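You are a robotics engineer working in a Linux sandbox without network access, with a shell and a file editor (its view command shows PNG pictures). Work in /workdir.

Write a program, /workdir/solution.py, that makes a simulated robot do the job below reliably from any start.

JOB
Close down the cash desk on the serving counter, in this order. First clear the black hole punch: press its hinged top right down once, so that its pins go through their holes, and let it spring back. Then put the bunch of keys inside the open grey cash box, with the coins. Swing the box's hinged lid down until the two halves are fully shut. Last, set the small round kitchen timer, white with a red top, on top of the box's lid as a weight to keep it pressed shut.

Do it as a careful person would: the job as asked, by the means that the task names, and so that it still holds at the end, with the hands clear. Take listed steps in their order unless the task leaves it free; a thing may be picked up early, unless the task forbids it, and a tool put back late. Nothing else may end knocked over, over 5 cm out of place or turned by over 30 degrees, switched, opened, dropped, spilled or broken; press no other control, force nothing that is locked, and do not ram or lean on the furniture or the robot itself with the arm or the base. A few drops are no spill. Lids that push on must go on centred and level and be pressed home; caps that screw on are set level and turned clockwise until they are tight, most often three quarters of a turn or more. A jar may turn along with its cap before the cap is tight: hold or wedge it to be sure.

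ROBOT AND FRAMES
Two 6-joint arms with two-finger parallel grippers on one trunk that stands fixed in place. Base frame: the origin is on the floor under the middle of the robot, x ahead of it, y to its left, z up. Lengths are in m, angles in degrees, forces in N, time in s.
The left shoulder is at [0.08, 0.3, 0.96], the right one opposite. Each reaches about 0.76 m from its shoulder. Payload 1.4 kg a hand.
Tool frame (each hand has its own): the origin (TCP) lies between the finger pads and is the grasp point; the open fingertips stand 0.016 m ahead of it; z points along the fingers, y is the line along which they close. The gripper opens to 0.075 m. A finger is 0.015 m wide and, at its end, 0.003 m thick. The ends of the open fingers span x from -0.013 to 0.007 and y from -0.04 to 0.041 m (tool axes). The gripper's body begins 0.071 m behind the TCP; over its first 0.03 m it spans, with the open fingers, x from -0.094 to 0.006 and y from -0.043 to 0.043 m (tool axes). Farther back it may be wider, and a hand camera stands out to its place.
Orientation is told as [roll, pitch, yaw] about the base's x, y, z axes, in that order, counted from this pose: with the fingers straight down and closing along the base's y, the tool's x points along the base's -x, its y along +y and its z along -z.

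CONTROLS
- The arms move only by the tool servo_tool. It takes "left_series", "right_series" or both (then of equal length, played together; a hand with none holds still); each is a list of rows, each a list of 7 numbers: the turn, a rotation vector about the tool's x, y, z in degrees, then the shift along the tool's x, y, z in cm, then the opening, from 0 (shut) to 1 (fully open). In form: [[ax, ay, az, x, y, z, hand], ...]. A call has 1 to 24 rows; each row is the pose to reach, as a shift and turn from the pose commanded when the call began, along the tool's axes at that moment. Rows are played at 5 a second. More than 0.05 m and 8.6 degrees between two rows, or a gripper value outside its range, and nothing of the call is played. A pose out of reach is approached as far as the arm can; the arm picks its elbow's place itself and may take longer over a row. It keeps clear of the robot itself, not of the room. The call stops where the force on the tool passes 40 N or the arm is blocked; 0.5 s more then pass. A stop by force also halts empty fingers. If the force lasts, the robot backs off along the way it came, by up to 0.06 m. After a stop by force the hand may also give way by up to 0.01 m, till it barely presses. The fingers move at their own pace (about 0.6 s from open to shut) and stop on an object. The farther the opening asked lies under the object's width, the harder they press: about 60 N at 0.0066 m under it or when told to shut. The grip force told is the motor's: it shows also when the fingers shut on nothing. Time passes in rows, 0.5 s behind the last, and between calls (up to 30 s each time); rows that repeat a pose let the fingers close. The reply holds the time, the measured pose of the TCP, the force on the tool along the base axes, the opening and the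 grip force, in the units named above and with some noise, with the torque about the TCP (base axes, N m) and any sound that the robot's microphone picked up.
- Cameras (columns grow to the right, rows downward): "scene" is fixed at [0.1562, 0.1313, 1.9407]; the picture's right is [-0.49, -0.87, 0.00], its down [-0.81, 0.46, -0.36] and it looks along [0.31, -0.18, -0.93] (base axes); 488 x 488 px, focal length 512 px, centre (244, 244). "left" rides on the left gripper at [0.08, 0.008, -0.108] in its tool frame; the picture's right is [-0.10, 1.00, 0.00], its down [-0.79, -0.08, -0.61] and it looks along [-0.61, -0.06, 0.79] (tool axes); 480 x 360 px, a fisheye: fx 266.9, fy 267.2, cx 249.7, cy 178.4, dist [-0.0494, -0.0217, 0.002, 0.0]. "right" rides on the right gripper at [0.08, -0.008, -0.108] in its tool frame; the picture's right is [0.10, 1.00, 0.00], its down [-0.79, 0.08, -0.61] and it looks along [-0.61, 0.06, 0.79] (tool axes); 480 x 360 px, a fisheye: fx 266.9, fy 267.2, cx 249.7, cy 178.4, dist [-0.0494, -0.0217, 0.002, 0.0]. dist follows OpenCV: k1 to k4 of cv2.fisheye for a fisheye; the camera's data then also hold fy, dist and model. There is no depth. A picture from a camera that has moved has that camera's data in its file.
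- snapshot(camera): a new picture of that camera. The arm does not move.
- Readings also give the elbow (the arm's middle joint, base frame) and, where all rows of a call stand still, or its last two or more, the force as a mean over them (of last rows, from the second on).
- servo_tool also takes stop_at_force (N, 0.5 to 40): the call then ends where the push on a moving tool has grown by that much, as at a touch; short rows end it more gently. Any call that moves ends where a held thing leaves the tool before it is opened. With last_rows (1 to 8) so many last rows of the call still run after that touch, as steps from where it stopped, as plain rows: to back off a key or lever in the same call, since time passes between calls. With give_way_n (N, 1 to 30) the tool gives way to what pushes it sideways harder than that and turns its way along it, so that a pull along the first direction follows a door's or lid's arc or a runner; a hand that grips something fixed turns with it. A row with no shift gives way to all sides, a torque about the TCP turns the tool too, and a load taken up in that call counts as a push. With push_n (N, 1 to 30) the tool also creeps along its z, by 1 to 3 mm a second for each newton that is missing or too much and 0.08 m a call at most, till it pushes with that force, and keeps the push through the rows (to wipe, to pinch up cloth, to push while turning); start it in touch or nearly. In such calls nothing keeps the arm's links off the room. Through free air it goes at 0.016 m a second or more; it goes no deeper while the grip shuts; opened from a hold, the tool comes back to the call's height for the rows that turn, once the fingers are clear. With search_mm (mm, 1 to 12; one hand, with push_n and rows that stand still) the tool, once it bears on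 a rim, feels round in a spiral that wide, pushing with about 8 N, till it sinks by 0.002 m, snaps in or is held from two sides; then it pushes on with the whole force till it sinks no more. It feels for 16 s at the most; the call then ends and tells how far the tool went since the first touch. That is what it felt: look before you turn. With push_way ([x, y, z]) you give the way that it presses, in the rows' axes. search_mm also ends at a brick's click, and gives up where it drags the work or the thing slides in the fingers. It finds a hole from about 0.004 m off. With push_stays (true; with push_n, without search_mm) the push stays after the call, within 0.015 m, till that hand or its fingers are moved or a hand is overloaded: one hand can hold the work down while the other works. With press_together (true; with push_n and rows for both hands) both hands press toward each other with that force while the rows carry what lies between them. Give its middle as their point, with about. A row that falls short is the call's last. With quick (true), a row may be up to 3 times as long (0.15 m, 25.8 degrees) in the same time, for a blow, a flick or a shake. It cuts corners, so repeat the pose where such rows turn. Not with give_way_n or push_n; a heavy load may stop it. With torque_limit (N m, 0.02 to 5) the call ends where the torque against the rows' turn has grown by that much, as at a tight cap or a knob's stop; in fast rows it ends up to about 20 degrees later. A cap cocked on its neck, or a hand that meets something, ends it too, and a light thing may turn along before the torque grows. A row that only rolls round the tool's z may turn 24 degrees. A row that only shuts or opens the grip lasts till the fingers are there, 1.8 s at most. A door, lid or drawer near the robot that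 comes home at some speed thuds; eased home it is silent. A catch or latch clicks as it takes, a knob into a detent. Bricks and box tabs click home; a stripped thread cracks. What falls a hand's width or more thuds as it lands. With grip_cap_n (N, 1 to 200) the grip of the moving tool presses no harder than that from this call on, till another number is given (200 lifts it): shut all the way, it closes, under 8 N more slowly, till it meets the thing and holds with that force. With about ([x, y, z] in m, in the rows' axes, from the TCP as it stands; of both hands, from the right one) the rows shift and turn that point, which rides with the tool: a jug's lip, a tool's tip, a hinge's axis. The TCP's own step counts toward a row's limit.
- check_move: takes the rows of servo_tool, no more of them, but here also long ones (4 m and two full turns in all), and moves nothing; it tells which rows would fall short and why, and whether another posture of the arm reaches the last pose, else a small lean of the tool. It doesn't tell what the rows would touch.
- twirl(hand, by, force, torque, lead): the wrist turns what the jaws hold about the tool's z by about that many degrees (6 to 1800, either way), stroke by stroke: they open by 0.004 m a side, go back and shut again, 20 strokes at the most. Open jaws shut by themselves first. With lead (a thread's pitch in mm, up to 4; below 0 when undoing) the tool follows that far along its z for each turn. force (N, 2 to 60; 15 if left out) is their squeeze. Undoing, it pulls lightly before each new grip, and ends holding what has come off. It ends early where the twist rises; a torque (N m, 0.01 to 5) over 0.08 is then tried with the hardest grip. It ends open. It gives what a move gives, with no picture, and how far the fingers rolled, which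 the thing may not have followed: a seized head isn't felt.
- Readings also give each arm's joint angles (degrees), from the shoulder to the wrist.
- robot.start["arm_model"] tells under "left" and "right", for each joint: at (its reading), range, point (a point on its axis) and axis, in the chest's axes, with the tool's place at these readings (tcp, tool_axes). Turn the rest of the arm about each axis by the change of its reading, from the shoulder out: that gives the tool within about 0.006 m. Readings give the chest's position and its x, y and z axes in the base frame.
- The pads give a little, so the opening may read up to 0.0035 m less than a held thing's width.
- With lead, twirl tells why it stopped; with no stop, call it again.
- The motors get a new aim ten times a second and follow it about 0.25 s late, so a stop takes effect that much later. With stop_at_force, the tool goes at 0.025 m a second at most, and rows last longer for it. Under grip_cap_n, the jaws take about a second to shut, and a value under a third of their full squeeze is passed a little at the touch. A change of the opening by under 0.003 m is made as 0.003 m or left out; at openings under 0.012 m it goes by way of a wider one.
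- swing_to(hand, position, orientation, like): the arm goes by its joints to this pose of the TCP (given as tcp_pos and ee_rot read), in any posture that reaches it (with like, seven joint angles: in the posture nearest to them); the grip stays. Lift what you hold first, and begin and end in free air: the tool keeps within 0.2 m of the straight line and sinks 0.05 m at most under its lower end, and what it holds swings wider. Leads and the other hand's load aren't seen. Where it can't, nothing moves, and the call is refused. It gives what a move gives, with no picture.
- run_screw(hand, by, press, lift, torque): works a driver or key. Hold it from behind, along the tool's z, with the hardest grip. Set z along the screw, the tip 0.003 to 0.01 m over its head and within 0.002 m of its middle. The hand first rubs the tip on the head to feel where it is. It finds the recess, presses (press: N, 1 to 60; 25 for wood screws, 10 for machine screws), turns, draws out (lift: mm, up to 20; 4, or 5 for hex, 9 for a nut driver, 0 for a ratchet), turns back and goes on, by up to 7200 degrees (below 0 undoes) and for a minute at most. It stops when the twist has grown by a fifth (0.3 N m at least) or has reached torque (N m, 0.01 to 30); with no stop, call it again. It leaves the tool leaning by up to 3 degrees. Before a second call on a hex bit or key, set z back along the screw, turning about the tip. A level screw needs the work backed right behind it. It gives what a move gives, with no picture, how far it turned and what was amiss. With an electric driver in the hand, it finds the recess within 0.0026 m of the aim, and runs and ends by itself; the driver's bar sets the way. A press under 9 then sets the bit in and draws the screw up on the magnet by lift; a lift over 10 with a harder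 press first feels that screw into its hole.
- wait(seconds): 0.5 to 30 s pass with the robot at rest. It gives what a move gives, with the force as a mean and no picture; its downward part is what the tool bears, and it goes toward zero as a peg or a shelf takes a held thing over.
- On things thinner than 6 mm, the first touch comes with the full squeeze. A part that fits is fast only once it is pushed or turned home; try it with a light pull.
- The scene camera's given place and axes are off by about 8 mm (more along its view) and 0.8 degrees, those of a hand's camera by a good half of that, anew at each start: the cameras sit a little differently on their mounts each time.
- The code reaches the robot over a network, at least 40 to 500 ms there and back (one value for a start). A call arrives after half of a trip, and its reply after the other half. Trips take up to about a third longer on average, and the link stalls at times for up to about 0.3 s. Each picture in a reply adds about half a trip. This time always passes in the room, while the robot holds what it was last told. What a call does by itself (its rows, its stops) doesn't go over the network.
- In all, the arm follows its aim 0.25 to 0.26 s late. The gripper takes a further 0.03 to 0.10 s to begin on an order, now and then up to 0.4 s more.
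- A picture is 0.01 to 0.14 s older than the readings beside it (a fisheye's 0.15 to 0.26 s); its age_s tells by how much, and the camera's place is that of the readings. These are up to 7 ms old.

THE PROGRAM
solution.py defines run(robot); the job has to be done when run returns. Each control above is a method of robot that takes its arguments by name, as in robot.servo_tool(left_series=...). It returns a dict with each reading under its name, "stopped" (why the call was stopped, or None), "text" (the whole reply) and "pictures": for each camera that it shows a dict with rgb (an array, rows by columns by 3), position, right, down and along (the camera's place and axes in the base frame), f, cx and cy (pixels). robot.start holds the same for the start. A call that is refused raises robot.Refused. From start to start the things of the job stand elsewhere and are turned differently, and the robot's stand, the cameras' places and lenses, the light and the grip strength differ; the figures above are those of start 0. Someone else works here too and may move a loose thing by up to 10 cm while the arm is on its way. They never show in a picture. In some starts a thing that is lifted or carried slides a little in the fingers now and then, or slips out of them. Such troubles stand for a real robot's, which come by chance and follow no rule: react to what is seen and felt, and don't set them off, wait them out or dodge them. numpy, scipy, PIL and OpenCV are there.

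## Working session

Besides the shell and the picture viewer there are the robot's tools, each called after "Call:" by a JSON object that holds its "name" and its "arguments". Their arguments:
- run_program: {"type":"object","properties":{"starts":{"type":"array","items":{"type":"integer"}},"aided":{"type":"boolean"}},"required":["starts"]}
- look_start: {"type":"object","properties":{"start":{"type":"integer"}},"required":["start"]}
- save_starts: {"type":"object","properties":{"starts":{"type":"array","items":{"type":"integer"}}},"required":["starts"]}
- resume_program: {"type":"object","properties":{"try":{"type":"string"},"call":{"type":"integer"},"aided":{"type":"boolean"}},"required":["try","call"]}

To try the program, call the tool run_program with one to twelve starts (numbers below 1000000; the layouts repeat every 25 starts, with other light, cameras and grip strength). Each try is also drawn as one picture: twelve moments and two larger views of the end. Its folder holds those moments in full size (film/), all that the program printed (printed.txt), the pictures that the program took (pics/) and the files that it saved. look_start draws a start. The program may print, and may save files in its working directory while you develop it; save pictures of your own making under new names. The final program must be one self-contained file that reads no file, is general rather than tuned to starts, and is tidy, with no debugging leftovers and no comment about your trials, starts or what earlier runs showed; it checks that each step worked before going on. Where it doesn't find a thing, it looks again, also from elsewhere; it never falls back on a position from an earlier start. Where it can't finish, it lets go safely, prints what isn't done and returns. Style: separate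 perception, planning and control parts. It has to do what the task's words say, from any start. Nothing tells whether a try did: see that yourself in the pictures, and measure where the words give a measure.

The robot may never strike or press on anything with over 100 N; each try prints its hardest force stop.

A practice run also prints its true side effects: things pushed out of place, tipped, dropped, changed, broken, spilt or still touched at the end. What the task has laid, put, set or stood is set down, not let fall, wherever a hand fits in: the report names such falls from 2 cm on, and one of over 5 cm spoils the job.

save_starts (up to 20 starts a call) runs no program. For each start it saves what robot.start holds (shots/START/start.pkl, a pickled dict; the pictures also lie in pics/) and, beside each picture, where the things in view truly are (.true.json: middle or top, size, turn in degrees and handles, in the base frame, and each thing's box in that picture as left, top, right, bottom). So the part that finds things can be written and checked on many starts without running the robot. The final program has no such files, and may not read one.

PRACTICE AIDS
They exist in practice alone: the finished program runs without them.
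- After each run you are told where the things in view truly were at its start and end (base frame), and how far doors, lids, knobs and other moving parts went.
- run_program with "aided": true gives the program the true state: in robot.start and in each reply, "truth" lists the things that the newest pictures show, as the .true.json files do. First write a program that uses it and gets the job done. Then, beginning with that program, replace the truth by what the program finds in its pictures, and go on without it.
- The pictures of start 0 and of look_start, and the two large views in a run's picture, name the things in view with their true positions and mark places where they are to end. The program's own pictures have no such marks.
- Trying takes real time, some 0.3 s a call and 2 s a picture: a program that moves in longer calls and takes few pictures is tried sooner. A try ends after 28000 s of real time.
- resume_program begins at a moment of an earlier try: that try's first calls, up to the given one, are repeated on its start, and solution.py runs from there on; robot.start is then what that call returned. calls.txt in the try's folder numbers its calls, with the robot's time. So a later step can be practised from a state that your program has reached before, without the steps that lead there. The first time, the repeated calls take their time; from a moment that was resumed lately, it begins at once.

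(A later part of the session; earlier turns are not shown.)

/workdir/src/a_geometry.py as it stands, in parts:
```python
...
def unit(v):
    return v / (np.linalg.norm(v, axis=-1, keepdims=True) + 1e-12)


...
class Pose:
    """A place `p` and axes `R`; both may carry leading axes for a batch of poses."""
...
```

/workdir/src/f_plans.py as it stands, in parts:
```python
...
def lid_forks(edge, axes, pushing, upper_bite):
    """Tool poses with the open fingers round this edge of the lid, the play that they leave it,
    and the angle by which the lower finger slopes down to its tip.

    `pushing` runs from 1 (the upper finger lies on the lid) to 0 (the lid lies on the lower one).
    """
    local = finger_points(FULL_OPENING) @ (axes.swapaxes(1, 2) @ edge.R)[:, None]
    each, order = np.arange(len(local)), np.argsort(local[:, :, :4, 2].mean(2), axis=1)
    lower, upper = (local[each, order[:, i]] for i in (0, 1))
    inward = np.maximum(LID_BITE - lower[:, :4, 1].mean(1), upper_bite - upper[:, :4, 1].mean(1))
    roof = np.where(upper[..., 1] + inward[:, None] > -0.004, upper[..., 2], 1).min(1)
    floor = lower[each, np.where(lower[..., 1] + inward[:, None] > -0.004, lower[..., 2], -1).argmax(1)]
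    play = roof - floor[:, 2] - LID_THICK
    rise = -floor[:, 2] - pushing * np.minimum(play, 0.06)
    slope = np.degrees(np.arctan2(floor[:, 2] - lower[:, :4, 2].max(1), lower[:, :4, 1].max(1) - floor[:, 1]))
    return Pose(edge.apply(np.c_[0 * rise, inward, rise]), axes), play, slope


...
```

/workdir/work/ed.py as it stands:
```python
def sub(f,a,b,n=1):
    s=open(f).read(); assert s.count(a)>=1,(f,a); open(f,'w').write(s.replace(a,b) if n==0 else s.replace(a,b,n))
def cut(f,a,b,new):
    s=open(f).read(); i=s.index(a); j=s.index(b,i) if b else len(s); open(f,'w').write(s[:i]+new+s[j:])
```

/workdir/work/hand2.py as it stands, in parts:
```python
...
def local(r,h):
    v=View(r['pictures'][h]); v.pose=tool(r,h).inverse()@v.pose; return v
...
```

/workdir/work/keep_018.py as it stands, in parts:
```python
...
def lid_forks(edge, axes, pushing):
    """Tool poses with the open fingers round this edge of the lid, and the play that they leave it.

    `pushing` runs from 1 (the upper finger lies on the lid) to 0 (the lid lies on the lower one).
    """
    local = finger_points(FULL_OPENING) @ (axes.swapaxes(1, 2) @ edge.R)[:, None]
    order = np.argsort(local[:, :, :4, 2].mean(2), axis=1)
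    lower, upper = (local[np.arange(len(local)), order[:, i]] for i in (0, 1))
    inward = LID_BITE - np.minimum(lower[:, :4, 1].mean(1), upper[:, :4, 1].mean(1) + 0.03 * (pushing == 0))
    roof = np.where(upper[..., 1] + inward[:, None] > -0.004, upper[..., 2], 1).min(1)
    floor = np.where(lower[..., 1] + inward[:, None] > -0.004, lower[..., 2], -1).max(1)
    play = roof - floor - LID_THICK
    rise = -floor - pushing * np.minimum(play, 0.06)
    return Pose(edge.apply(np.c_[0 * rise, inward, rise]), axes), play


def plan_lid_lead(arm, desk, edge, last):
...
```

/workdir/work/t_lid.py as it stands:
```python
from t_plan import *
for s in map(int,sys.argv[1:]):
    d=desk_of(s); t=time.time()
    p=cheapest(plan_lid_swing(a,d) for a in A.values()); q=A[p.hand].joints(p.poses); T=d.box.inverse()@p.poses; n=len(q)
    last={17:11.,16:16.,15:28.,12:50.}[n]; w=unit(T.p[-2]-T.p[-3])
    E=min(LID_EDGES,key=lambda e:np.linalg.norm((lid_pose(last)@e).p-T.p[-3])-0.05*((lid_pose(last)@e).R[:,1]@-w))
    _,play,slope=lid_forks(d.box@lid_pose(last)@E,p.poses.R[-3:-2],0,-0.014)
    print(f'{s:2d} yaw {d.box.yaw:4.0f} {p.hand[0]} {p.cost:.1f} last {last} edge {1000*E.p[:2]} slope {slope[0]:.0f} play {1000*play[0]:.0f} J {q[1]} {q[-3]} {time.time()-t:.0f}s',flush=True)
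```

```bash
cd /workdir/work && python3 - <<'E'
from ed import *
F='/workdir/src/f_plans.py'
cut(F,'    floor = lower[each','    return Pose(edge.apply','''    floor = np.where(lower[..., 1] + inward[:, None] > -0.004, lower[..., 2], -1).max(1)
    play = roof - floor - LID_THICK
    rise = -floor - pushing * np.minimum(play, 0.06)
    sides = unit(lower[:, :2] - lower[:, 4:6])
    slope = np.where(sides[..., 1] > 0.3, np.degrees(np.arctan2(-sides[..., 2], sides[..., 1])), 0).min(1)
''')
sub(F,'''    each, order = np.arange(len(local)), np.argsort(local[:, :, :4, 2].mean(2), axis=1)
    lower, upper = (local[each, order[:, i]] for i in (0, 1))''','''    order = np.argsort(local[:, :, :4, 2].mean(2), axis=1)
    lower, upper = (local[np.arange(len(local)), order[:, i]] for i in (0, 1))''')
E
(OMP_NUM_THREADS=1 python3 t_lid.py `seq 0 12` > o1.txt & OMP_NUM_THREADS=1 python3 t_lid.py `seq 13 24` > o2.txt; wait); cat o1.txt o2.txt
```

```text
 0 yaw  -93 r 32.5 last 11.0 edge [ 95. -84.] slope 31 play 21 J [ -1.  44.  76. -43.  67. -12.] [ 20.  -7. 130.   1.  18.  72.] 2s
 1 yaw -125 r 7.3 last 11.0 edge [ 95. -84.] slope 31 play 21 J [-10.  14.  82.  44.  46.  56.] [ 38. -23. 141.   8. -23.  44.] 1s
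 2 yaw  101 l 7.1 last 11.0 edge [125. -58.] slope 33 play 20 J [-31.   1. 108.   9. -43. -20.] [-18.  47.  57.  29. -38.  45.] 1s
 3 yaw -176 r 5.0 last 11.0 edge [ 55. -84.] slope 32 play 21 J [-6.  3. 88. 44. -6. -6.] [ 37.  25.  86.  48. -55.  -5.] 1s
 4 yaw  -96 r 48.8 last 16.0 edge [125. -58.] slope 16 play 951 J [-11.  49.  50.   8.  64.   1.] [-17.  22. 100.  41.  69.  72.] 1s
 5 yaw    7 r 6.4 last 11.0 edge [-55. -84.] slope 32 play 21 J [ 44.  24.  63.  50. -13. -29.] [  5.   7. 114.  11.  37. -32.] 2s
 6 yaw    4 r 5.4 last 11.0 edge [-95. -84.] slope 32 play 21 J [ 46.  21.  75.  32. -30. -37.] [  4.  10. 111.  10.  35. -34.] 1s
 7 yaw   20 r 5.0 last 11.0 edge [-95. -84.] slope 32 play 21 J [ 36.  18.  71.  45.  -2. -17.] [ -2.  23.  91.  27.  47. -18.] 1s
 8 yaw  174 r 9.5 last 11.0 edge [125. -30.] slope 27 play 24 J [ 24. -28. 138.   2. -24.  -9.] [ 44.   1. 135. -25. -19.  53.] 1s
 9 yaw   62 r 6.7 last 11.0 edge [-125.  -58.] slope 34 play 20 J [ 14. -13. 120.  11.  44.  21.] [ -1.  32.  82.  21.  40. -42.] 1s
10 yaw -169 r 10.0 last 11.0 edge [125. -30.] slope 28 play 23 J [  8. -40. 143.   7.   8.   3.] [ 43. -21. 153. -22.  -2.  59.] 1s
11 yaw   61 r 6.7 last 11.0 edge [-125.  -58.] slope 33 play 20 J [ 11. -16. 123.  12.  45.  21.] [ -3.  29.  86.  20.  41. -42.] 1s
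12 yaw   43 r 6.1 last 11.0 edge [-125.  -58.] slope 32 play 22 J [ 12. -29. 131.  14.  38.  17.] [-14.  12. 108.  17.  44. -37.] 1s
13 yaw  -86 l 14.5 last 11.0 edge [-125.  -58.] slope 30 play 22 J [-17.  47.  54.   1. -51.  -9.] [ -36.   11.  114.    1.  -27. -109.] 1s
14 yaw   96 l 7.5 last 11.0 edge [125. -58.] slope 33 play 19 J [-30.  -1. 110.  10. -45. -21.] [-18.  46.  58.  29. -39.  45.] 1s
15 yaw   85 r 10.7 last 11.0 edge [-125.  -58.] slope 29 play 23 J [-15. -14. 118.  29.  60.  54.] [-14.  40.  75.  17.  59. -23.] 1s
16 yaw  -94 r 38.5 last 11.0 edge [125. -58.] slope 17 play 14 J [-6. 53. 43. 12. 65.  1.] [ -5.   5. 127.  -2.  58.  95.] 1s
17 yaw    4 r 5.7 last 11.0 edge [-95. -84.] slope 32 play 21 J [ 47.  13.  85.  31. -32. -39.] [  1.   3. 118.  10.  36. -32.] 1s
18 yaw   10 r 6.1 last 11.0 edge [-55. -84.] slope 30 play 21 J [ 39.  20.  68.  48. -13. -29.] [ -2.  17. 100.  25.  47. -17.] 1s
19 yaw -176 r 7.6 last 11.0 edge [125. -30.] slope 33 play 21 J [ 11. -33. 141.   3. -14.  -5.] [ 45.  -6. 131.   3. -31.  53.] 1s
20 yaw -137 r 5.8 last 11.0 edge [ 95. -84.] slope 32 play 21 J [-6. 19. 63. 68. 13. 36.] [ 42.  12. 100.  64. -45.   6.] 1s
21 yaw    8 r 7.2 last 11.0 edge [-95. -84.] slope 31 play 21 J [ 46.  39.  39.  58. -13. -29.] [ 12.  13. 107.  10.  33. -35.] 1s
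22 yaw  -86 l 19.5 last 11.0 edge [-125.  -58.] slope 31 play 21 J [-16.  57.  37.   5. -34.  10.] [ -29.   18.  106.    3.  -28. -110.] 1s
23 yaw   17 r 5.2 last 11.0 edge [-55. -84.] slope 32 play 21 J [ 38.  17.  73.  45.  -3. -18.] [ -1.  19.  98.  26.  47. -17.] 1s
24 yaw   21 r 5.7 last 11.0 edge [-95. -84.] slope 29 play 21 J [ 36.  12.  79.  44.  -3. -18.] [-5. 30. 79. 47. 54.  2.] 1s
```

```bash
cd /workdir; ls; ls src work; wc -l src/*.py; cat work/build.sh
```

```text
pics
runs
shots
solution.py
src
start0
work
src:
a_geometry.py
b_shapes.py
c_vision.py
d_find.py
e_planning.py
e_z_calibrate.py
f_plans.py
g_arm.py
h_job.py

work:
a.png
an_err.py
an_err2.py
an_err3.py
b.png
base.py
boxref.pkl
build.sh
bundle.py
cal_box.py
cal_box2.py
cal_fing.py
cal_keys.py
cal_keys2.py
cal_punch.py
cal_timer.py
calref.pkl
calref2.pkl
calset.py
cam.py
debug.py
dev.py
e1.py
e2.py
e3.py
e4.py
ed.py
err.pkl
hand1.py
hand2.py
keep_014.py
keep_018.py
m0.png
m1.png
m2.png
m3.png
m4.png
mk_flick.py
mont.py
o1.txt
o2.txt
ov.py
punchview.pkl
s1.txt
s2.txt
sheet.py
t_back.py
t_box.py
t_box2.py
t_cal.py
t_k.py
t_k2.py
t_kin.py
t_lag.py
t_lid.py
t_lidstate.py
t_moves.py
t_path.py
t_plan.py
t_punch.py
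t_routes.py
t_scene.py
t_view.py
x_keys.py
x_short.py
  175 src/a_geometry.py
  120 src/b_shapes.py
  133 src/c_vision.py
  239 src/d_find.py
  236 src/e_planning.py
   22 src/e_z_calibrate.py
  227 src/f_plans.py
  149 src/g_arm.py
  384 src/h_job.py
 1685 total
cd /workdir; cat src/*.py work/debug.py $1 > solution.py; python3 -c "import ast;ast.parse(open('solution.py').read())"; python3 -m pyflakes solution.py 2>/dev/null | head
```

```bash
cd /workdir; cat src/f_plans.py
```

```text
KEY_OPENING = 0.021
LOOK_OPENING = 0.062
TIMER_BESIDE = 0.043
LID_BITE = 0.016
# Frames on the lid's free edges: x along the edge, y inward, z out of the lid's top.
LID_EDGES = ([standing(side * BOX_HALF[0], v, 0, 90 * side) for side in (1, -1) for v in (-0.058, -0.03)]
             + [standing(u, -BOX_HALF[1], 0) for u in (-0.095, -0.055, 0.055, 0.095)])


@dataclass
class Plan:
    """Tool poses for one hand, from the approach on, and what they cost (infinite: no plan)."""
    hand: str = None
    poses: Pose = None
    cost: float = np.inf


def cheapest(plans):
    return min(plans, key=lambda plan: plan.cost, default=Plan())


def shortage(value, ample, tight, least):
    """A cost that is 0 from `ample` on, has risen to 4 at `tight` and is infinite below `least`."""
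    return np.where(value < least, np.inf, 4 * (np.maximum(ample - value, 0) / (ample - tight)) ** 2)


def path_costs(arm, paths, cost, width, blocks, touchable=(), load=None, gap=0.005, only_best=False):
    """Add to the cost of each path (candidate, pose) what it lacks in reach and in room.

    `width` is the opening, for all poses of a path or for each.
    """
    widths = np.broadcast_to(width, paths.p.shape[1])
    bound = cost + shortage(arm.slack(paths).min(1), 7.0, 1.0, 0.5)
    order = np.argsort(bound)[:np.isfinite(bound).sum()]
    total = np.full(len(bound), np.inf)
    for first in range(0, len(order), 200):
        part = order[first:first + 200]
        if only_best and bound[part[0]] >= total.min():
            break
        room = np.min([arm.gaps(paths[part, i], w, blocks, touchable, load).min(-1) for i, w in enumerate(widths)], axis=0)
        total[part] = bound[part] + shortage(room, gap + 0.015, gap, gap - 0.007)
    return total


def best_path(arm, paths, *arguments, **options):
    cost = path_costs(arm, paths, *arguments, only_best=True, **options)
    return Plan(arm.hand, paths[cost.argmin()], cost.min()) if np.isfinite(cost).any() else Plan()


def with_sequel(plans, sequel):
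    """The plan that is cheapest together with what has to follow it."""
    best = Plan()
    for plan in sorted(plans, key=lambda plan: plan.cost):
        if plan.cost < best.cost:
            best = cheapest([best, replace(plan, cost=plan.cost + sequel(plan).cost)])
    return best


def resting_on(pose, points, level):
    """The poses moved up or down till the lowest of these tool points is at `level`."""
    return pose.shifted((level - pose.apply(points)[..., 2].min(-1))[..., None] * UP)


def share_in_view(desk, poses, points):
    """Which share of the points a hand's camera sees below its fingers and past the lid."""
    x, y, z = np.moveaxis(poses.inverse().apply(points) - CAMERA_IN_TOOL, -1, 0)
    seen = (x < 0) & (-x < 0.75 * z) & (np.abs(y) < z)
    if desk.box is not None:
        lid = (desk.box @ lid_pose(desk.lid)).inverse()
        eye, ends = lid.apply(poses.at(CAMERA_IN_TOOL))[:, None], lid.apply(points)
        crossing = ends + (eye - ends) * ends[:, 2:] / (ends[:, 2:] - eye[..., 2:])
        seen &= (eye[..., 2] * ends[:, 2] > -1e-6) | np.any(np.abs(crossing[..., :2]) > BOX_HALF + 0.005, axis=-1)
    return seen.mean(1)


def plan_view(arm, desk, points, distances, earlier=()):
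    """A pose from which the hand's camera sees these points, unlike the `earlier` ones; or None."""
    tries, middle = 20000, points.mean(0)
    axes = pointing(arm.bearing(middle) + RNG.uniform(-75, 75, tries), RNG.uniform(0, 65, tries), RNG.uniform(-100, 100, tries))
    ahead = RNG.uniform([-0.04, -0.1, distances[0]], [0.04, 0.1, distances[1]], (tries, 3))
    poses = Pose(middle - (axes @ ahead[..., None])[..., 0], axes)
    poses = poses[arm.slack(poses) > 3]
    joints = arm.joints(poses)
    novelty = np.min([np.linalg.norm(joints - arm.joints(pose), axis=1) for pose in earlier] + [np.full(len(joints), 70)], axis=0)
    cost = shortage(share_in_view(desk, poses, points), 0.95, 0.65, 0.4) + (np.abs(joints[:, 4:]).sum(1) / 110) ** 2 + (70 - novelty) / 20
    plan = best_path(arm, poses[:, None], cost, FULL_OPENING, desk.in_transit(), gap=0.025)
    return None if plan.poses is None else plan.poses[0]


def plan_press(arm, desk, point, stroke, *pressed):
    """Shut fingers that look at `point`, touch it and push it by `stroke`."""
    swing, tilt, roll = combinations(np.arange(-40, 41, 10.0), np.arange(0, 61, 3.0), np.arange(-90, 91, 30.0))
    axes = pointing(arm.bearing(point) + swing, tilt, roll)
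    touch = resting_on(Pose(point - axes @ TIP, axes), finger_points(0.0).reshape(-1, 3), point[2])
    paths = stack([touch.backed(0.04).shifted(0.01 * UP), touch.shifted(0.015 * UP), touch, touch.shifted(stroke)], 1)
    cost = tilt / 15 + (swing / 25) ** 2 + np.abs(roll) / 30
    return best_path(arm, paths, cost, 0.0, desk.blocks(*pressed), desk.only(*pressed))


def plan_punch_press(arm, desk):
    button = desk.punch.at(PUNCH_BUTTON)
    return plan_press(arm, desk, button, (desk.punch @ lever_pose(PUNCH_STROKE)).at(PUNCH_BUTTON) - button, "punch")


def plan_lid_press(arm, desk):
    spots = (desk.box @ lid_pose(0.0)).apply(np.array([(u, -0.058, LID_THICK) for u in (0.0, -0.04, 0.04)]))
    plans = [plan_press(arm, desk, spot, -0.002 * UP, "lid", "walls") for spot in spots]
    return cheapest(replace(plan, cost=plan.cost + extra) for plan, extra in zip(plans, (0, 1, 1)))


def plan_key_drop(arm, desk, keys_in_tool):
    """Lower the held keys onto the floor of the box, about as level as they lay."""
    u, v, heading, pitch, lean, slant = combinations(
        np.arange(-0.066, 0.07, 0.022), np.arange(-0.024, 0.025, 0.016), np.arange(-180, 180, 12.0),
        (-12, 0, 12), (-12, 0, 12), (0.0, 0.7))
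    axes = turn(2, heading) @ keys_in_tool.R.T @ turn(1, pitch) @ turn(0, lean)
    load = keys_in_tool.apply(KEY_OUTLINE)
    down = Pose(desk.box.apply(np.c_[u, v, 0 * u]) - axes @ keys_in_tool.p, axes)
    down = resting_on(down, load, desk.box.p[2] + COIN_TOP_Z)
    way = UP - slant[:, None] * axes[..., 2] * [1, 1, 0] / np.maximum(np.abs(axes[:, 2, 2:]), 0.5)
    paths = stack([down.shifted(height * way) for height in (0.075, 0.04, 0.0)], 1)
    cost = (u / 0.08) ** 2 + (v / 0.05) ** 2 + (pitch / 12) ** 2 + (lean / 12) ** 2
    return best_path(arm, paths, cost, (LOOK_OPENING, KEY_OPENING, KEY_OPENING), desk.blocks("counter"), desk.only("counter"), load)


def plan_key_grasp(arm, desk):
    """Fingertips either side of the uppermost key's blade, such that the hand fits the box too."""
    blade = desk.keys @ KEY_BLADE
    twist, lean = combinations(np.arange(-15, 16, 5.0), np.arange(-30, 31, 5.0))
    plans = []
    for tilt, flip in product(np.arange(-40, 61, 10.0), (0, 180)):
        axes = pointing(blade.yaw + twist + flip, tilt + 0 * twist, lean=lean)
        lowest = TIP + [np.clip(0.0007 + 0.00013 * tilt, -0.003, 0.0045), 0, 0]
        grasp = Pose(blade.at([0.001, 0.0015, KEY_THICK / 2]) - axes @ lowest, axes)
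        grasp = resting_on(grasp, finger_points(KEY_OPENING)[:, :4].reshape(-1, 3), blade.p[2])
        cost = (twist / 10) ** 2 + abs(tilt - 5) / 25 + (lean / 12) ** 2 + (lean / 20) ** 4
        paths = stack([grasp.backed(0.03).shifted(height * UP) for height in (0.035, 0.01)] + [grasp.shifted(0.02 * UP), grasp], 1)
        widths = (LOOK_OPENING, LOOK_OPENING, KEY_OPENING, KEY_OPENING)
        plans.append(best_path(arm, paths, cost, widths, desk.blocks("counter"), desk.only("counter")))
    return with_sequel(plans, lambda plan: plan_key_drop(arm, desk, plan.poses[-1].inverse() @ desk.keys))


def plan_timer_drop(arm, desk, timer_in_tool):
    """Stand the held timer on the shut lid, beside the handle, and draw the fingers back."""
    u, v, heading = combinations(np.arange(-0.07, 0.071, 0.01), (-TIMER_BESIDE, TIMER_BESIDE), np.arange(-180, 180, 7.5))
    spots = (desk.box @ lid_pose(0.0)).apply(np.c_[u, v, np.full(len(u), LID_THICK)])
    down = Pose(spots, turn(2, heading)) @ timer_in_tool.inverse()
    paths = stack([down.shifted(0.035 * UP), down, down.backed(0.04), down.backed(0.075)], 1)
    return best_path(arm, paths, (u / 0.02) ** 2 + 2.0 * (v > 0), FULL_OPENING, desk.blocks("lid", "walls", "timer"), desk.only("lid", "walls"))


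def plan_timer_grasp(arm, desk):
    """A grasp round the timer's steel base with which it can also be stood on the lid."""
    swing = np.arange(-72, 73, 4.0)
    plans = []
    for tilt, height in zip(*combinations(np.arange(15, 56, 2.5), (0.025, 0.03, 0.035))):
        axes = pointing(arm.bearing(desk.timer.p) + swing, tilt + 0 * swing)
        grasp = Pose(np.tile(desk.timer.p + height * UP, (len(swing), 1)), axes)
        paths = stack([grasp.backed(0.075), grasp.backed(0.04), grasp, grasp.shifted(0.03 * UP)], 1)
        cost = (swing / 50) ** 2 + tilt / 60 + ((height - 0.025) / 0.008) ** 2
        plans.append(best_path(arm, paths, cost, FULL_OPENING, desk.blocks("counter", "timer"), desk.only("counter", "timer")))
    return with_sequel(plans, lambda plan: plan_timer_drop(arm, desk, plan.poses[2].inverse() @ desk.timer))


def lid_forks(edge, axes, pushing, upper_bite):
    """Tool poses with the open fingers round this edge of the lid, the play that they leave it,
    and the angle by which the lower finger slopes down to its tip.

    `pushing` runs from 1 (the upper finger lies on the lid) to 0 (the lid lies on the lower one).
    """
    local = finger_points(FULL_OPENING) @ (axes.swapaxes(1, 2) @ edge.R)[:, None]
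    order = np.argsort(local[:, :, :4, 2].mean(2), axis=1)
    lower, upper = (local[np.arange(len(local)), order[:, i]] for i in (0, 1))
    inward = np.maximum(LID_BITE - lower[:, :4, 1].mean(1), upper_bite - upper[:, :4, 1].mean(1))
    roof = np.where(upper[..., 1] + inward[:, None] > -0.004, upper[..., 2], 1).min(1)
    floor = np.where(lower[..., 1] + inward[:, None] > -0.004, lower[..., 2], -1).max(1)
    play = roof - floor - LID_THICK
    rise = -floor - pushing * np.minimum(play, 0.06)
    sides = unit(lower[:, :2] - lower[:, 4:6])
    slope = np.where(sides[..., 1] > 0.3, np.degrees(np.arctan2(-sides[..., 2], sides[..., 1])), 0).min(1)
    return Pose(edge.apply(np.c_[0 * rise, inward, rise]), axes), play, slope


def plan_lid_lead(arm, desk, edge, last):
    """Fork one edge of the lid, lead it down to the angle `last` and slide out from under it.

    The lid stays up on its hinge's friction for about half the way. At the end it has to slip
    off a steep finger: a flat one would drag the box along.
    """
    swing, tilt, roll = combinations(np.arange(-75, 76, 12.5), np.arange(20, 96, 12.5), np.arange(-120, 121, 15.0))
    axes = pointing(arm.bearing(desk.box.p) + swing, tilt, roll)
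    angles = np.linspace(desk.lid, last, 2 + int(abs(desk.lid - last) / 7.5))
    layers, total = [], 0.0
    for angle in angles:
        frame = desk.box @ lid_pose(angle) @ edge
        pushing = np.interp(angle, (50, 75), (0, 1)) if layers else 0.5
        poses, play, slope = lid_forks(frame, axes, pushing, LID_BITE + np.interp(angle, (20, 35, 55, 75), (-0.03, 0.009, 0.009, 0)))
        outside = poses.shifted(-0.035 * unit(frame.R[:, 1] * [1, 1, 0]))
        paths = stack([poses.backed(0.06)] * (not layers) + [poses] + [outside, outside.backed(0.03)] * int(angle == last), 1)
        cost = shortage(play, 0.03, 0.014, 0.012) + shortage(slope, 34, 26, -90) * (angle == last and last < 40)
        cost = path_costs(arm, paths, cost, FULL_OPENING, desk.blocks("lid", "handle"), [desk.lid_block(angle)], gap=0.008)
        usable = np.isfinite(cost)
        if not usable.any():
            return Plan()
        joints, came_from = arm.joints(poses[usable]), np.zeros(usable.sum(), int)
        if layers:
            steps = np.linalg.norm(joints[:, None] - layers[-1][1], axis=-1)
            ways = total + np.where(steps < 40, (steps / 20) ** 2, np.inf)
            came_from, total = ways.argmin(1), ways.min(1)
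        total = total + cost[usable]
        layers.append((paths[usable], joints, came_from))
    chain, index = [], total.argmin()
    for paths, _, came_from in layers[::-1]:
        chain, index = list(paths[index]) + chain, came_from[index]
    return Plan(arm.hand, stack(chain), total.min())


def plan_lid_swing(arm, desk):
    """The best way to ease the lid down; the farther it is led, the better."""
    best = Plan()
    for last, extra in ((11.0, 0.0), (16.0, 6.0), (28.0, 25.0), (50.0, 60.0)):
        if extra < best.cost:
            plan = cheapest(plan_lid_lead(arm, desk, edge, last) for edge in LID_EDGES)
            best = cheapest([best, replace(plan, cost=plan.cost + extra)])
    return best
```

```bash
cd /workdir; cat src/h_job.py
```

```text
class Job:
    """The steps of the job, each with its looks and its checks."""
    SURE = {"box": 0.38, "punch": 0.25, "timer": 0.3, "keys": 0.29}

    def __init__(self, robot):
        self.robot = robot
        self.arms = {hand: Arm(robot, hand) for hand in SIDES}
        self.desk = Desk()
        self.scene_fix = None
        self.picked_at = None
        self.punched = False

    # ---- Looking ---------------------------------------------------------------------

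    def scene_view(self):
        view = View(self.robot.snapshot(camera="scene")["pictures"]["scene"])
        if self.scene_fix is not None:
            view.pose = self.scene_fix @ view.pose
        for arm in self.arms.values():
            view.cover([solid.moved(arm.pose) for solid in hand_solids(arm.width)], 3)
            view.cover_balls(*arm.model.balls(arm.pose))
        return view

    def sure(self, name, sighting):
        log("  see", name, 1000 * sighting.pose.p, f"{sighting.pose.yaw:.1f} match {sighting.match:.2f} share {sighting.share:.2f}")
        return sighting.merit >= self.SURE[name]

    def spot(self, name, view, doubt=1e-5):
        """Search a whole view for a thing and note its place; gives its pose as seen, or None."""
        desk, level = self.desk, COUNTER_Z
        if name == "box":
            sighting, lid = find_box(view, colour_edges(view), desk.box)
            desk.lid = lid if sighting.merit >= self.SURE[name] else desk.lid
        elif name == "punch":
            sighting = find_punch(view)
        elif name == "keys":
            sighting = find_keys(view, colour_edges(view), level, doubt)
        else:
            level = COUNTER_Z + LID_TOP_Z
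            sighting = find_timer(view, level, doubt)
            if desk.lid > 0.0 or not desk.over_box(sighting.pose, 0.015):
                level = COUNTER_Z
                sighting = find_timer(view, level, doubt)
        if not self.sure(name, sighting):
            return None
        setattr(desk, name, upright(sighting.pose, level))
        desk.extend()
        return sighting.pose

    def survey(self):
        """Find the things from above, with both arms out of the way."""
        self.park()
        view, desk = self.scene_view(), self.desk
        box = self.spot("box", view)
        if box is None:
            self.search_for("box")
        elif self.scene_fix is None:
            self.scene_fix = desk.box @ box.inverse()
            view.pose = self.scene_fix @ view.pose
        log("  lid", desk.lid)
        desk.timer = desk.keys = None
        self.spot("timer", view)
        if desk.lid > 0.0:
            self.spot("keys", view)
        view.cover([part.moved(desk.box) for part in box_parts(desk.lid)[0]], 1)
        self.spot("punch", view)

    def views_of(self, arm, points, distances, count):
        """Take the hand to places from which it sees these points, one after the other, and give each view."""
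        earlier = []
        while len(earlier) < count:
            pose = plan_view(arm.model, self.desk, points, distances, earlier)
            if pose is None:
                return
            self.park(but=arm)
            arm.travel(pose, self.desk.in_transit(), FULL_OPENING)
            earlier.append(pose)
            yield arm.view()

    def search_for(self, name):
        """Look over the counter with the hands' cameras for a thing that the scene camera misses."""
        for y in (-0.35, -0.5, -0.2, -0.05, 0.1, 0.25, 0.4)[::-1 if name in ("punch", "timer") else 1]:
            patch = circle(0.09, 0.0, 8) + [0.53, y, COUNTER_Z]
            distances = (0.22, 0.36) if name == "box" else (0.12, 0.24)
            for view, _ in self.views_of(self.arms["left" if y > 0 else "right"], patch, distances, 2):
                if self.spot(name, view, 0.006) is not None:
                    return
        raise Trouble(f"the {name} cannot be found")

    def calibrate(self):
        """Look at the box from several sides with each hand, and learn how the arms misread their poses."""
        desk, looks = self.desk, []
        rims = np.vstack([sample_line(rim, 0.04, True)[0] for rim in box_parts(desk.lid)[1][:2]])
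        box = desk.box
        desk.doubt = 0.015
        for hand, arm in self.arms.items():
            first, good = len(looks), 0
            for view, tool in self.views_of(arm, desk.box.apply(rims), (0.08, 0.22), 7):
                seen = track_box(view, colour_edges(view), box, desk.lid, [2.5] * 3 + [0.012] * 3, tool.p)
                if self.sure("box", seen):
                    looks.append((hand, arm.model.joints(tool), seen.pose.inverse() @ tool))
                    models, box, agree = calibrate(looks, desk.box)
                    arm.model, good = models[hand], agree[first:].sum()
                    log("  cal", hand, agree, 1000 * box.p[:2], models[hand].joint_error)
                if good >= 3:
                    break
            if good < 2:
                raise Trouble(f"the {hand} camera does not find the box where it was")
        for hand, arm in self.arms.items():
            arm.model = models[hand]
        correction = box @ desk.box.inverse()
        if self.scene_fix is not None:
            self.scene_fix = correction @ self.scene_fix
        self.desk = Desk(box, desk.lid, *(None if pose is None else correction @ pose for pose in (desk.punch, desk.timer, desk.keys)))
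        self.desk.extend()

    def look_at_box(self, arm, load=None):
        """The box's pose as this arm has it. Where its camera sees too little, the scene camera has to agree."""
        desk = self.desk
        view, tool = arm.view()
        if load is not None:
            view.cover([Solid(tool.apply(load))], 4)
        sighting = track_box(view, colour_edges(view), desk.box, desk.lid, [0.7, 0.7, 1.2, 0.005, 0.005, 0.005], tool.p)
        near = apart(sighting.pose @ desk.box.inverse() @ tool, tool)[0] < 0.02
        if not (self.sure("box", sighting) and near):
            view = self.scene_view()
            above = track_box(view, colour_edges(view), desk.box, desk.lid, flat_spread(0.004, 1.0), desk.box.p)
            if not self.sure("box", above) or apart(above.pose, desk.box)[0] > 0.008:
                raise Trouble("the cash box is not where it was")
        return sighting.pose if near and sighting.merit > 0.25 else desk.box

    def look_at(self, arm, name, believed):
        """A thing's pose as this arm has it."""
        if name == "box":
            return self.look_at_box(arm)
        view, _ = arm.view()
        if name == "keys":
            sighting = find_keys(view, colour_edges(view), believed.p[2], 0.004)
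        else:
            sighting = track_punch(view, believed) if name == "punch" else track_timer(view, believed, 0.006, 0.01)
        if not self.sure(name, sighting):
            raise Trouble(f"the hand does not see the {name} as expected")
        return sighting.pose

    def look_at_held_timer(self, arm, believed):
        """How the timer sits in the fingers now; it may have slid down."""
        view, tool = arm.view()
        sighting = max((track_timer(view, (tool @ believed).shifted(-slid * UP), 0.005, 5.0) for slid in (0.0, 0.009, 0.018)),
                       key=lambda s: s.merit)
        log("  held", 1000 * (tool.inverse() @ sighting.pose).p, to_rotvec(sighting.pose.R)[:2], arm.width, 1000 * arm.lag)
        if not self.sure("timer", sighting):
            raise Trouble("the timer is not seen in the fingers")
        return tool.inverse() @ sighting.pose

    # ---- Moving ----------------------------------------------------------------------

    def park(self, but=None):
        for hand, arm in self.arms.items():
            rest = Pose(np.array([0.23, 0.42 * SIDES[hand], 1.02]), pointing(20 * SIDES[hand], 15))
            if arm is but or apart(arm.pose, rest)[0] < 0.04:
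                continue
            if arm.reply is self.robot.start:
                arm.follow([arm.pose.shifted([-0.02, 0, 0.04]), rest], 0.025)
            else:
                arm.travel(rest, self.desk.in_transit(), FULL_OPENING)

    def close_in(self, name, planner, opening):
        """Bring a hand to the first pose of the best plan for a thing, and look at the thing from there.

        Gives the arm, the thing's pose as seen and the plan's poses in the thing's frame.
        """
        if getattr(self.desk, name) is None:
            self.search_for(name)
        for _ in range(4):
            plan = cheapest(planner(arm.model, self.desk) for arm in self.arms.values())
            if plan.poses is None:
                raise Trouble(f"no hand can get at the {name}")
            arm, believed = self.arms[plan.hand], getattr(self.desk, name)
            log("  plan", name, plan.hand, f"cost {plan.cost:.1f}", arm.model.joints(plan.poses[-1]))
            self.park(but=arm)
            arm.travel(plan.poses[0], self.desk.in_transit(), opening)
            seen = self.look_at(arm, name, believed)
            shift, swing = apart(upright(seen, believed.p[2]), believed)
            if name == "box" or (shift < 0.012 and swing < 8):
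                return arm, seen, believed.inverse() @ plan.poses
            setattr(self.desk, name, upright(seen, believed.p[2]))
            self.desk.extend()
        raise Trouble(f"the place of the {name} keeps changing")

    def pick_up(self, arm, force, width, height):
        """Grip what is between the fingers, check that it is as wide as it should be, and lift it."""
        opening, place = arm.opening, arm.pose
        arm.grip(force)
        log("  grip", arm.width)
        arm.view()  # DEBUG
        if abs(arm.width - width) > 0.0035:
            arm.release(opening)
            raise Trouble("the fingers have not got the right hold")
        self.picked_at = place
        arm.slide(place.shifted(height * UP))

    def carry_to_box(self, arm, plan, load):
        """Take the held thing to the plan's first pose; gives the plan's poses fitted to the box as seen from there."""
        if plan.poses is None:
            raise Trouble("there is no room to set the load down")
        arm.travel(plan.poses[0], self.desk.in_transit(), load=load)
        if not arm.holding:
            raise Trouble("the fingers have lost their load")
        return self.look_at_box(arm, load) @ self.desk.box.inverse() @ plan.poses

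    def put_back(self, arm):
        """Set the held thing down where it was taken or, with no way there, on what lies below."""
        with suppress(Trouble):
            arm.travel(self.picked_at.shifted(0.04 * UP), self.desk.in_transit(), load=cuboid((-0.03, 0.03), (-0.03, 0.03), (0.03,)))
            arm.slide(self.picked_at.shifted(0.025 * UP))
        arm.sink(arm.pose, arm.pose.p[2] - COUNTER_Z, lambda: arm.lag[2] > 0.01, 0.007)
        arm.release(min(arm.width + 0.013, FULL_OPENING))
        arm.back_off(0.04)

    def recover(self):
        """Put back what a hand still holds, draw both hands clear and look at the desk again."""
        for arm in self.arms.values():
            if arm.holding:
                self.put_back(arm)
            elif arm.pose.p[0] > 0.33 and arm.pose.p[2] < COUNTER_Z + 0.06:
                arm.back_off(0.04)
        self.survey()

    # ---- The steps -------------------------------------------------------------------

    def get_ready(self):
        self.survey()
        self.calibrate()
        for name in ("punch", "timer"):
            if getattr(self.desk, name) is None:
                self.search_for(name)

    def press_punch(self, arm, above, over, touch, pressed):
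        def at_its_stop():
            return "thud" in arm.heard and touch.p[2] - arm.pose.p[2] > 0.014

        arm.slide(over, 0.002)
        arm.heard = ""
        stroke = pressed.p - touch.p
        depth = arm.sink(touch, 0.029, lambda: at_its_stop() or arm.force > 35, 0.009, stroke / -stroke[2])
        self.punched = at_its_stop() or depth > 0.026
        if at_its_stop() and arm.force < 28:
            arm.play([arm.aim.shifted(-0.006 * UP)] * 2)
        arm.follow([over, above])

    def clear_punch(self):
        arm, punch, poses = self.close_in("punch", plan_punch_press, 0.0)
        if not self.punched:
            self.press_punch(arm, *(punch @ poses))
        if not self.punched:
            raise Trouble("the punch's top has not gone right down")
        view, _ = arm.view()
        if not lever_is_up(view, track_punch(view, punch).pose):
            raise Trouble("the punch's top has not sprung back")

    def stow_keys(self):
        if self.desk.keys is None:
            self.search_for("keys")
        if self.desk.over_box(self.desk.keys, 0.0):
            return
        arm, keys, (_, near, over, grasp) = self.close_in("keys", plan_key_grasp, LOOK_OPENING)
        arm.slide(keys @ near)
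        keys = self.look_at(arm, "keys", keys)
        shift, swing = apart(arm.pose, keys @ near)
        if shift > 0.015 or swing > 10:
            raise Trouble("the keys have moved")
        arm.slide(keys @ over, opening=KEY_OPENING)
        if not arm.touch_down(keys @ grasp, 0.014):
            raise Trouble("the fingers do not find the counter")
        arm.view()  # DEBUG
        self.pick_up(arm, 30, KEY_BLADE_WIDTH, 0.025)
        plan = plan_key_drop(arm.model, self.desk, grasp.inverse())
        above, over, down = self.carry_to_box(arm, plan, grasp.inverse().apply(KEY_OUTLINE))
        arm.slide(over)
        arm.touch_down(down, 0.006)
        log("  release", arm.width, 1000 * (arm.pose.p - down.p))
        if arm.holding and arm.pose.p[2] > down.p[2] + 0.02:
            raise Trouble("the keys do not reach the box's floor")
        arm.release(KEY_OPENING)
        arm.follow([arm.pose.shifted(0.015 * UP), over, above])
        arm.release(LOOK_OPENING)
        if not self.desk.over_box(self.spot("keys", arm.view()[0], 0.006), 0.0):
            raise Trouble("the keys are not seen in the box")

    def swing_lid(self):
        if self.desk.lid == 0.0:
            return
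        arm, box, poses = self.close_in("box", plan_lid_swing, FULL_OPENING)
        poses = box @ poses
        for listener in self.arms.values():
            listener.heard = ""
        arm.slide(poses[1], 0.003)
        try:
            for i, pose in enumerate(poses[2:-1]):
                arm.slide(pose, 0.003 if i == len(poses.p) - 5 else 0.007)
                log("   lid", i, 1000 * (arm.pose.p - pose.p), 1000 * arm.lag, arm.force, arm.heard)
        finally:
            arm.back_off(0.03)
        self.desk.lid = 0.0
        self.survey()
        if self.desk.lid > 0.0:
            raise Trouble("the lid has stayed up")

    def latch_lid(self):
        if any("click" in arm.heard for arm in self.arms.values()):
            return
        arm, box, poses = self.close_in("box", plan_lid_press, 0.0)
        above, over, touch, _ = box @ poses
        arm.slide(over)
        depth = arm.sink(touch, 0.02, lambda: "click" in arm.heard or arm.force > 30 or arm.lag[2] > 0.085, 0.008)
        arm.follow([over, above])
        if "click" not in arm.heard and depth < -0.002:
            raise Trouble("the lid does not go fully shut")

    def weight_lid(self):
        if self.desk.timer is None:
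            self.search_for("timer")
        if self.desk.timer_on_lid():
            return
        arm, timer, (_, _, grasp, _) = self.close_in("timer", plan_timer_grasp, FULL_OPENING)
        for back in (0.048, 0.0):
            goal = (timer @ grasp).backed(back)
            arm.slide(goal, 0.0025)
            timer = self.look_at(arm, "timer", timer)
            if apart(timer @ grasp.backed(back), goal)[0] > 0.012:
                raise Trouble("the timer has moved")
        held = arm.pose.inverse() @ timer
        log("  miss", 1000 * (held.p - grasp.inverse().p))
        self.pick_up(arm, 30, 2 * TIMER_RADIUS - 0.001, 0.03)
        self.desk.timer = None
        taken, held = held, self.look_at_held_timer(arm, Pose(held.p * [1, 0, 1], held.R))
        if apart(taken, held)[0] > 0.013:
            raise Trouble("the timer has slid in the fingers")
        poses = self.carry_to_box(arm, plan_timer_drop(arm.model, self.desk, held), held.apply(TIMER.points[::3]))
        planned, held = held, self.look_at_held_timer(arm, held)
        _, down, _, clear = poses.shifted(poses[1].at(planned.p) - poses[1].at(held.p))
        if not arm.touch_down(down, 0.015):
            raise Trouble("the timer does not find the lid")
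        arm.view()  # DEBUG
        arm.release(FULL_OPENING)
        self.desk.timer = upright(arm.pose @ held)
        arm.follow([arm.pose.shifted(0.004 * UP), clear], lift=0.004)
        self.survey()
        if not self.desk.timer_on_lid():
            raise Trouble("the timer is not seen standing on the lid")


def attempt(job, step, tries=6):
    """Carry out a step, getting clear and looking again after each trouble; tells whether it was done."""
    for remaining in range(tries, -1, -1):
        try:
            if remaining < tries:
                job.recover()
            if remaining:
                step()
                return True
        except (Trouble, job.robot.Refused) as trouble:
            print(f"{step.__name__}: {trouble}")
            log("  TROUBLE", trouble)
    return False


def run(robot):
    job = Job(robot)
    watch(job)
    steps = ((job.get_ready, "finding the things"), (job.clear_punch, "clearing the punch"),
             (job.stow_keys, "putting the keys in the box"), (job.swing_lid, "swinging the lid down"),
             (job.latch_lid, "pressing the lid home"), (job.weight_lid, "setting the timer on the lid"))
    try:
        for index, (step, _) in enumerate(steps):
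            log("  STEP", step.__name__)
            if not attempt(job, step):
                print("Not done: " + "; ".join(name for _, name in steps[index:]) + ".")
                return
        print("The cash desk is closed down.")
    finally:
        dump(job)
```

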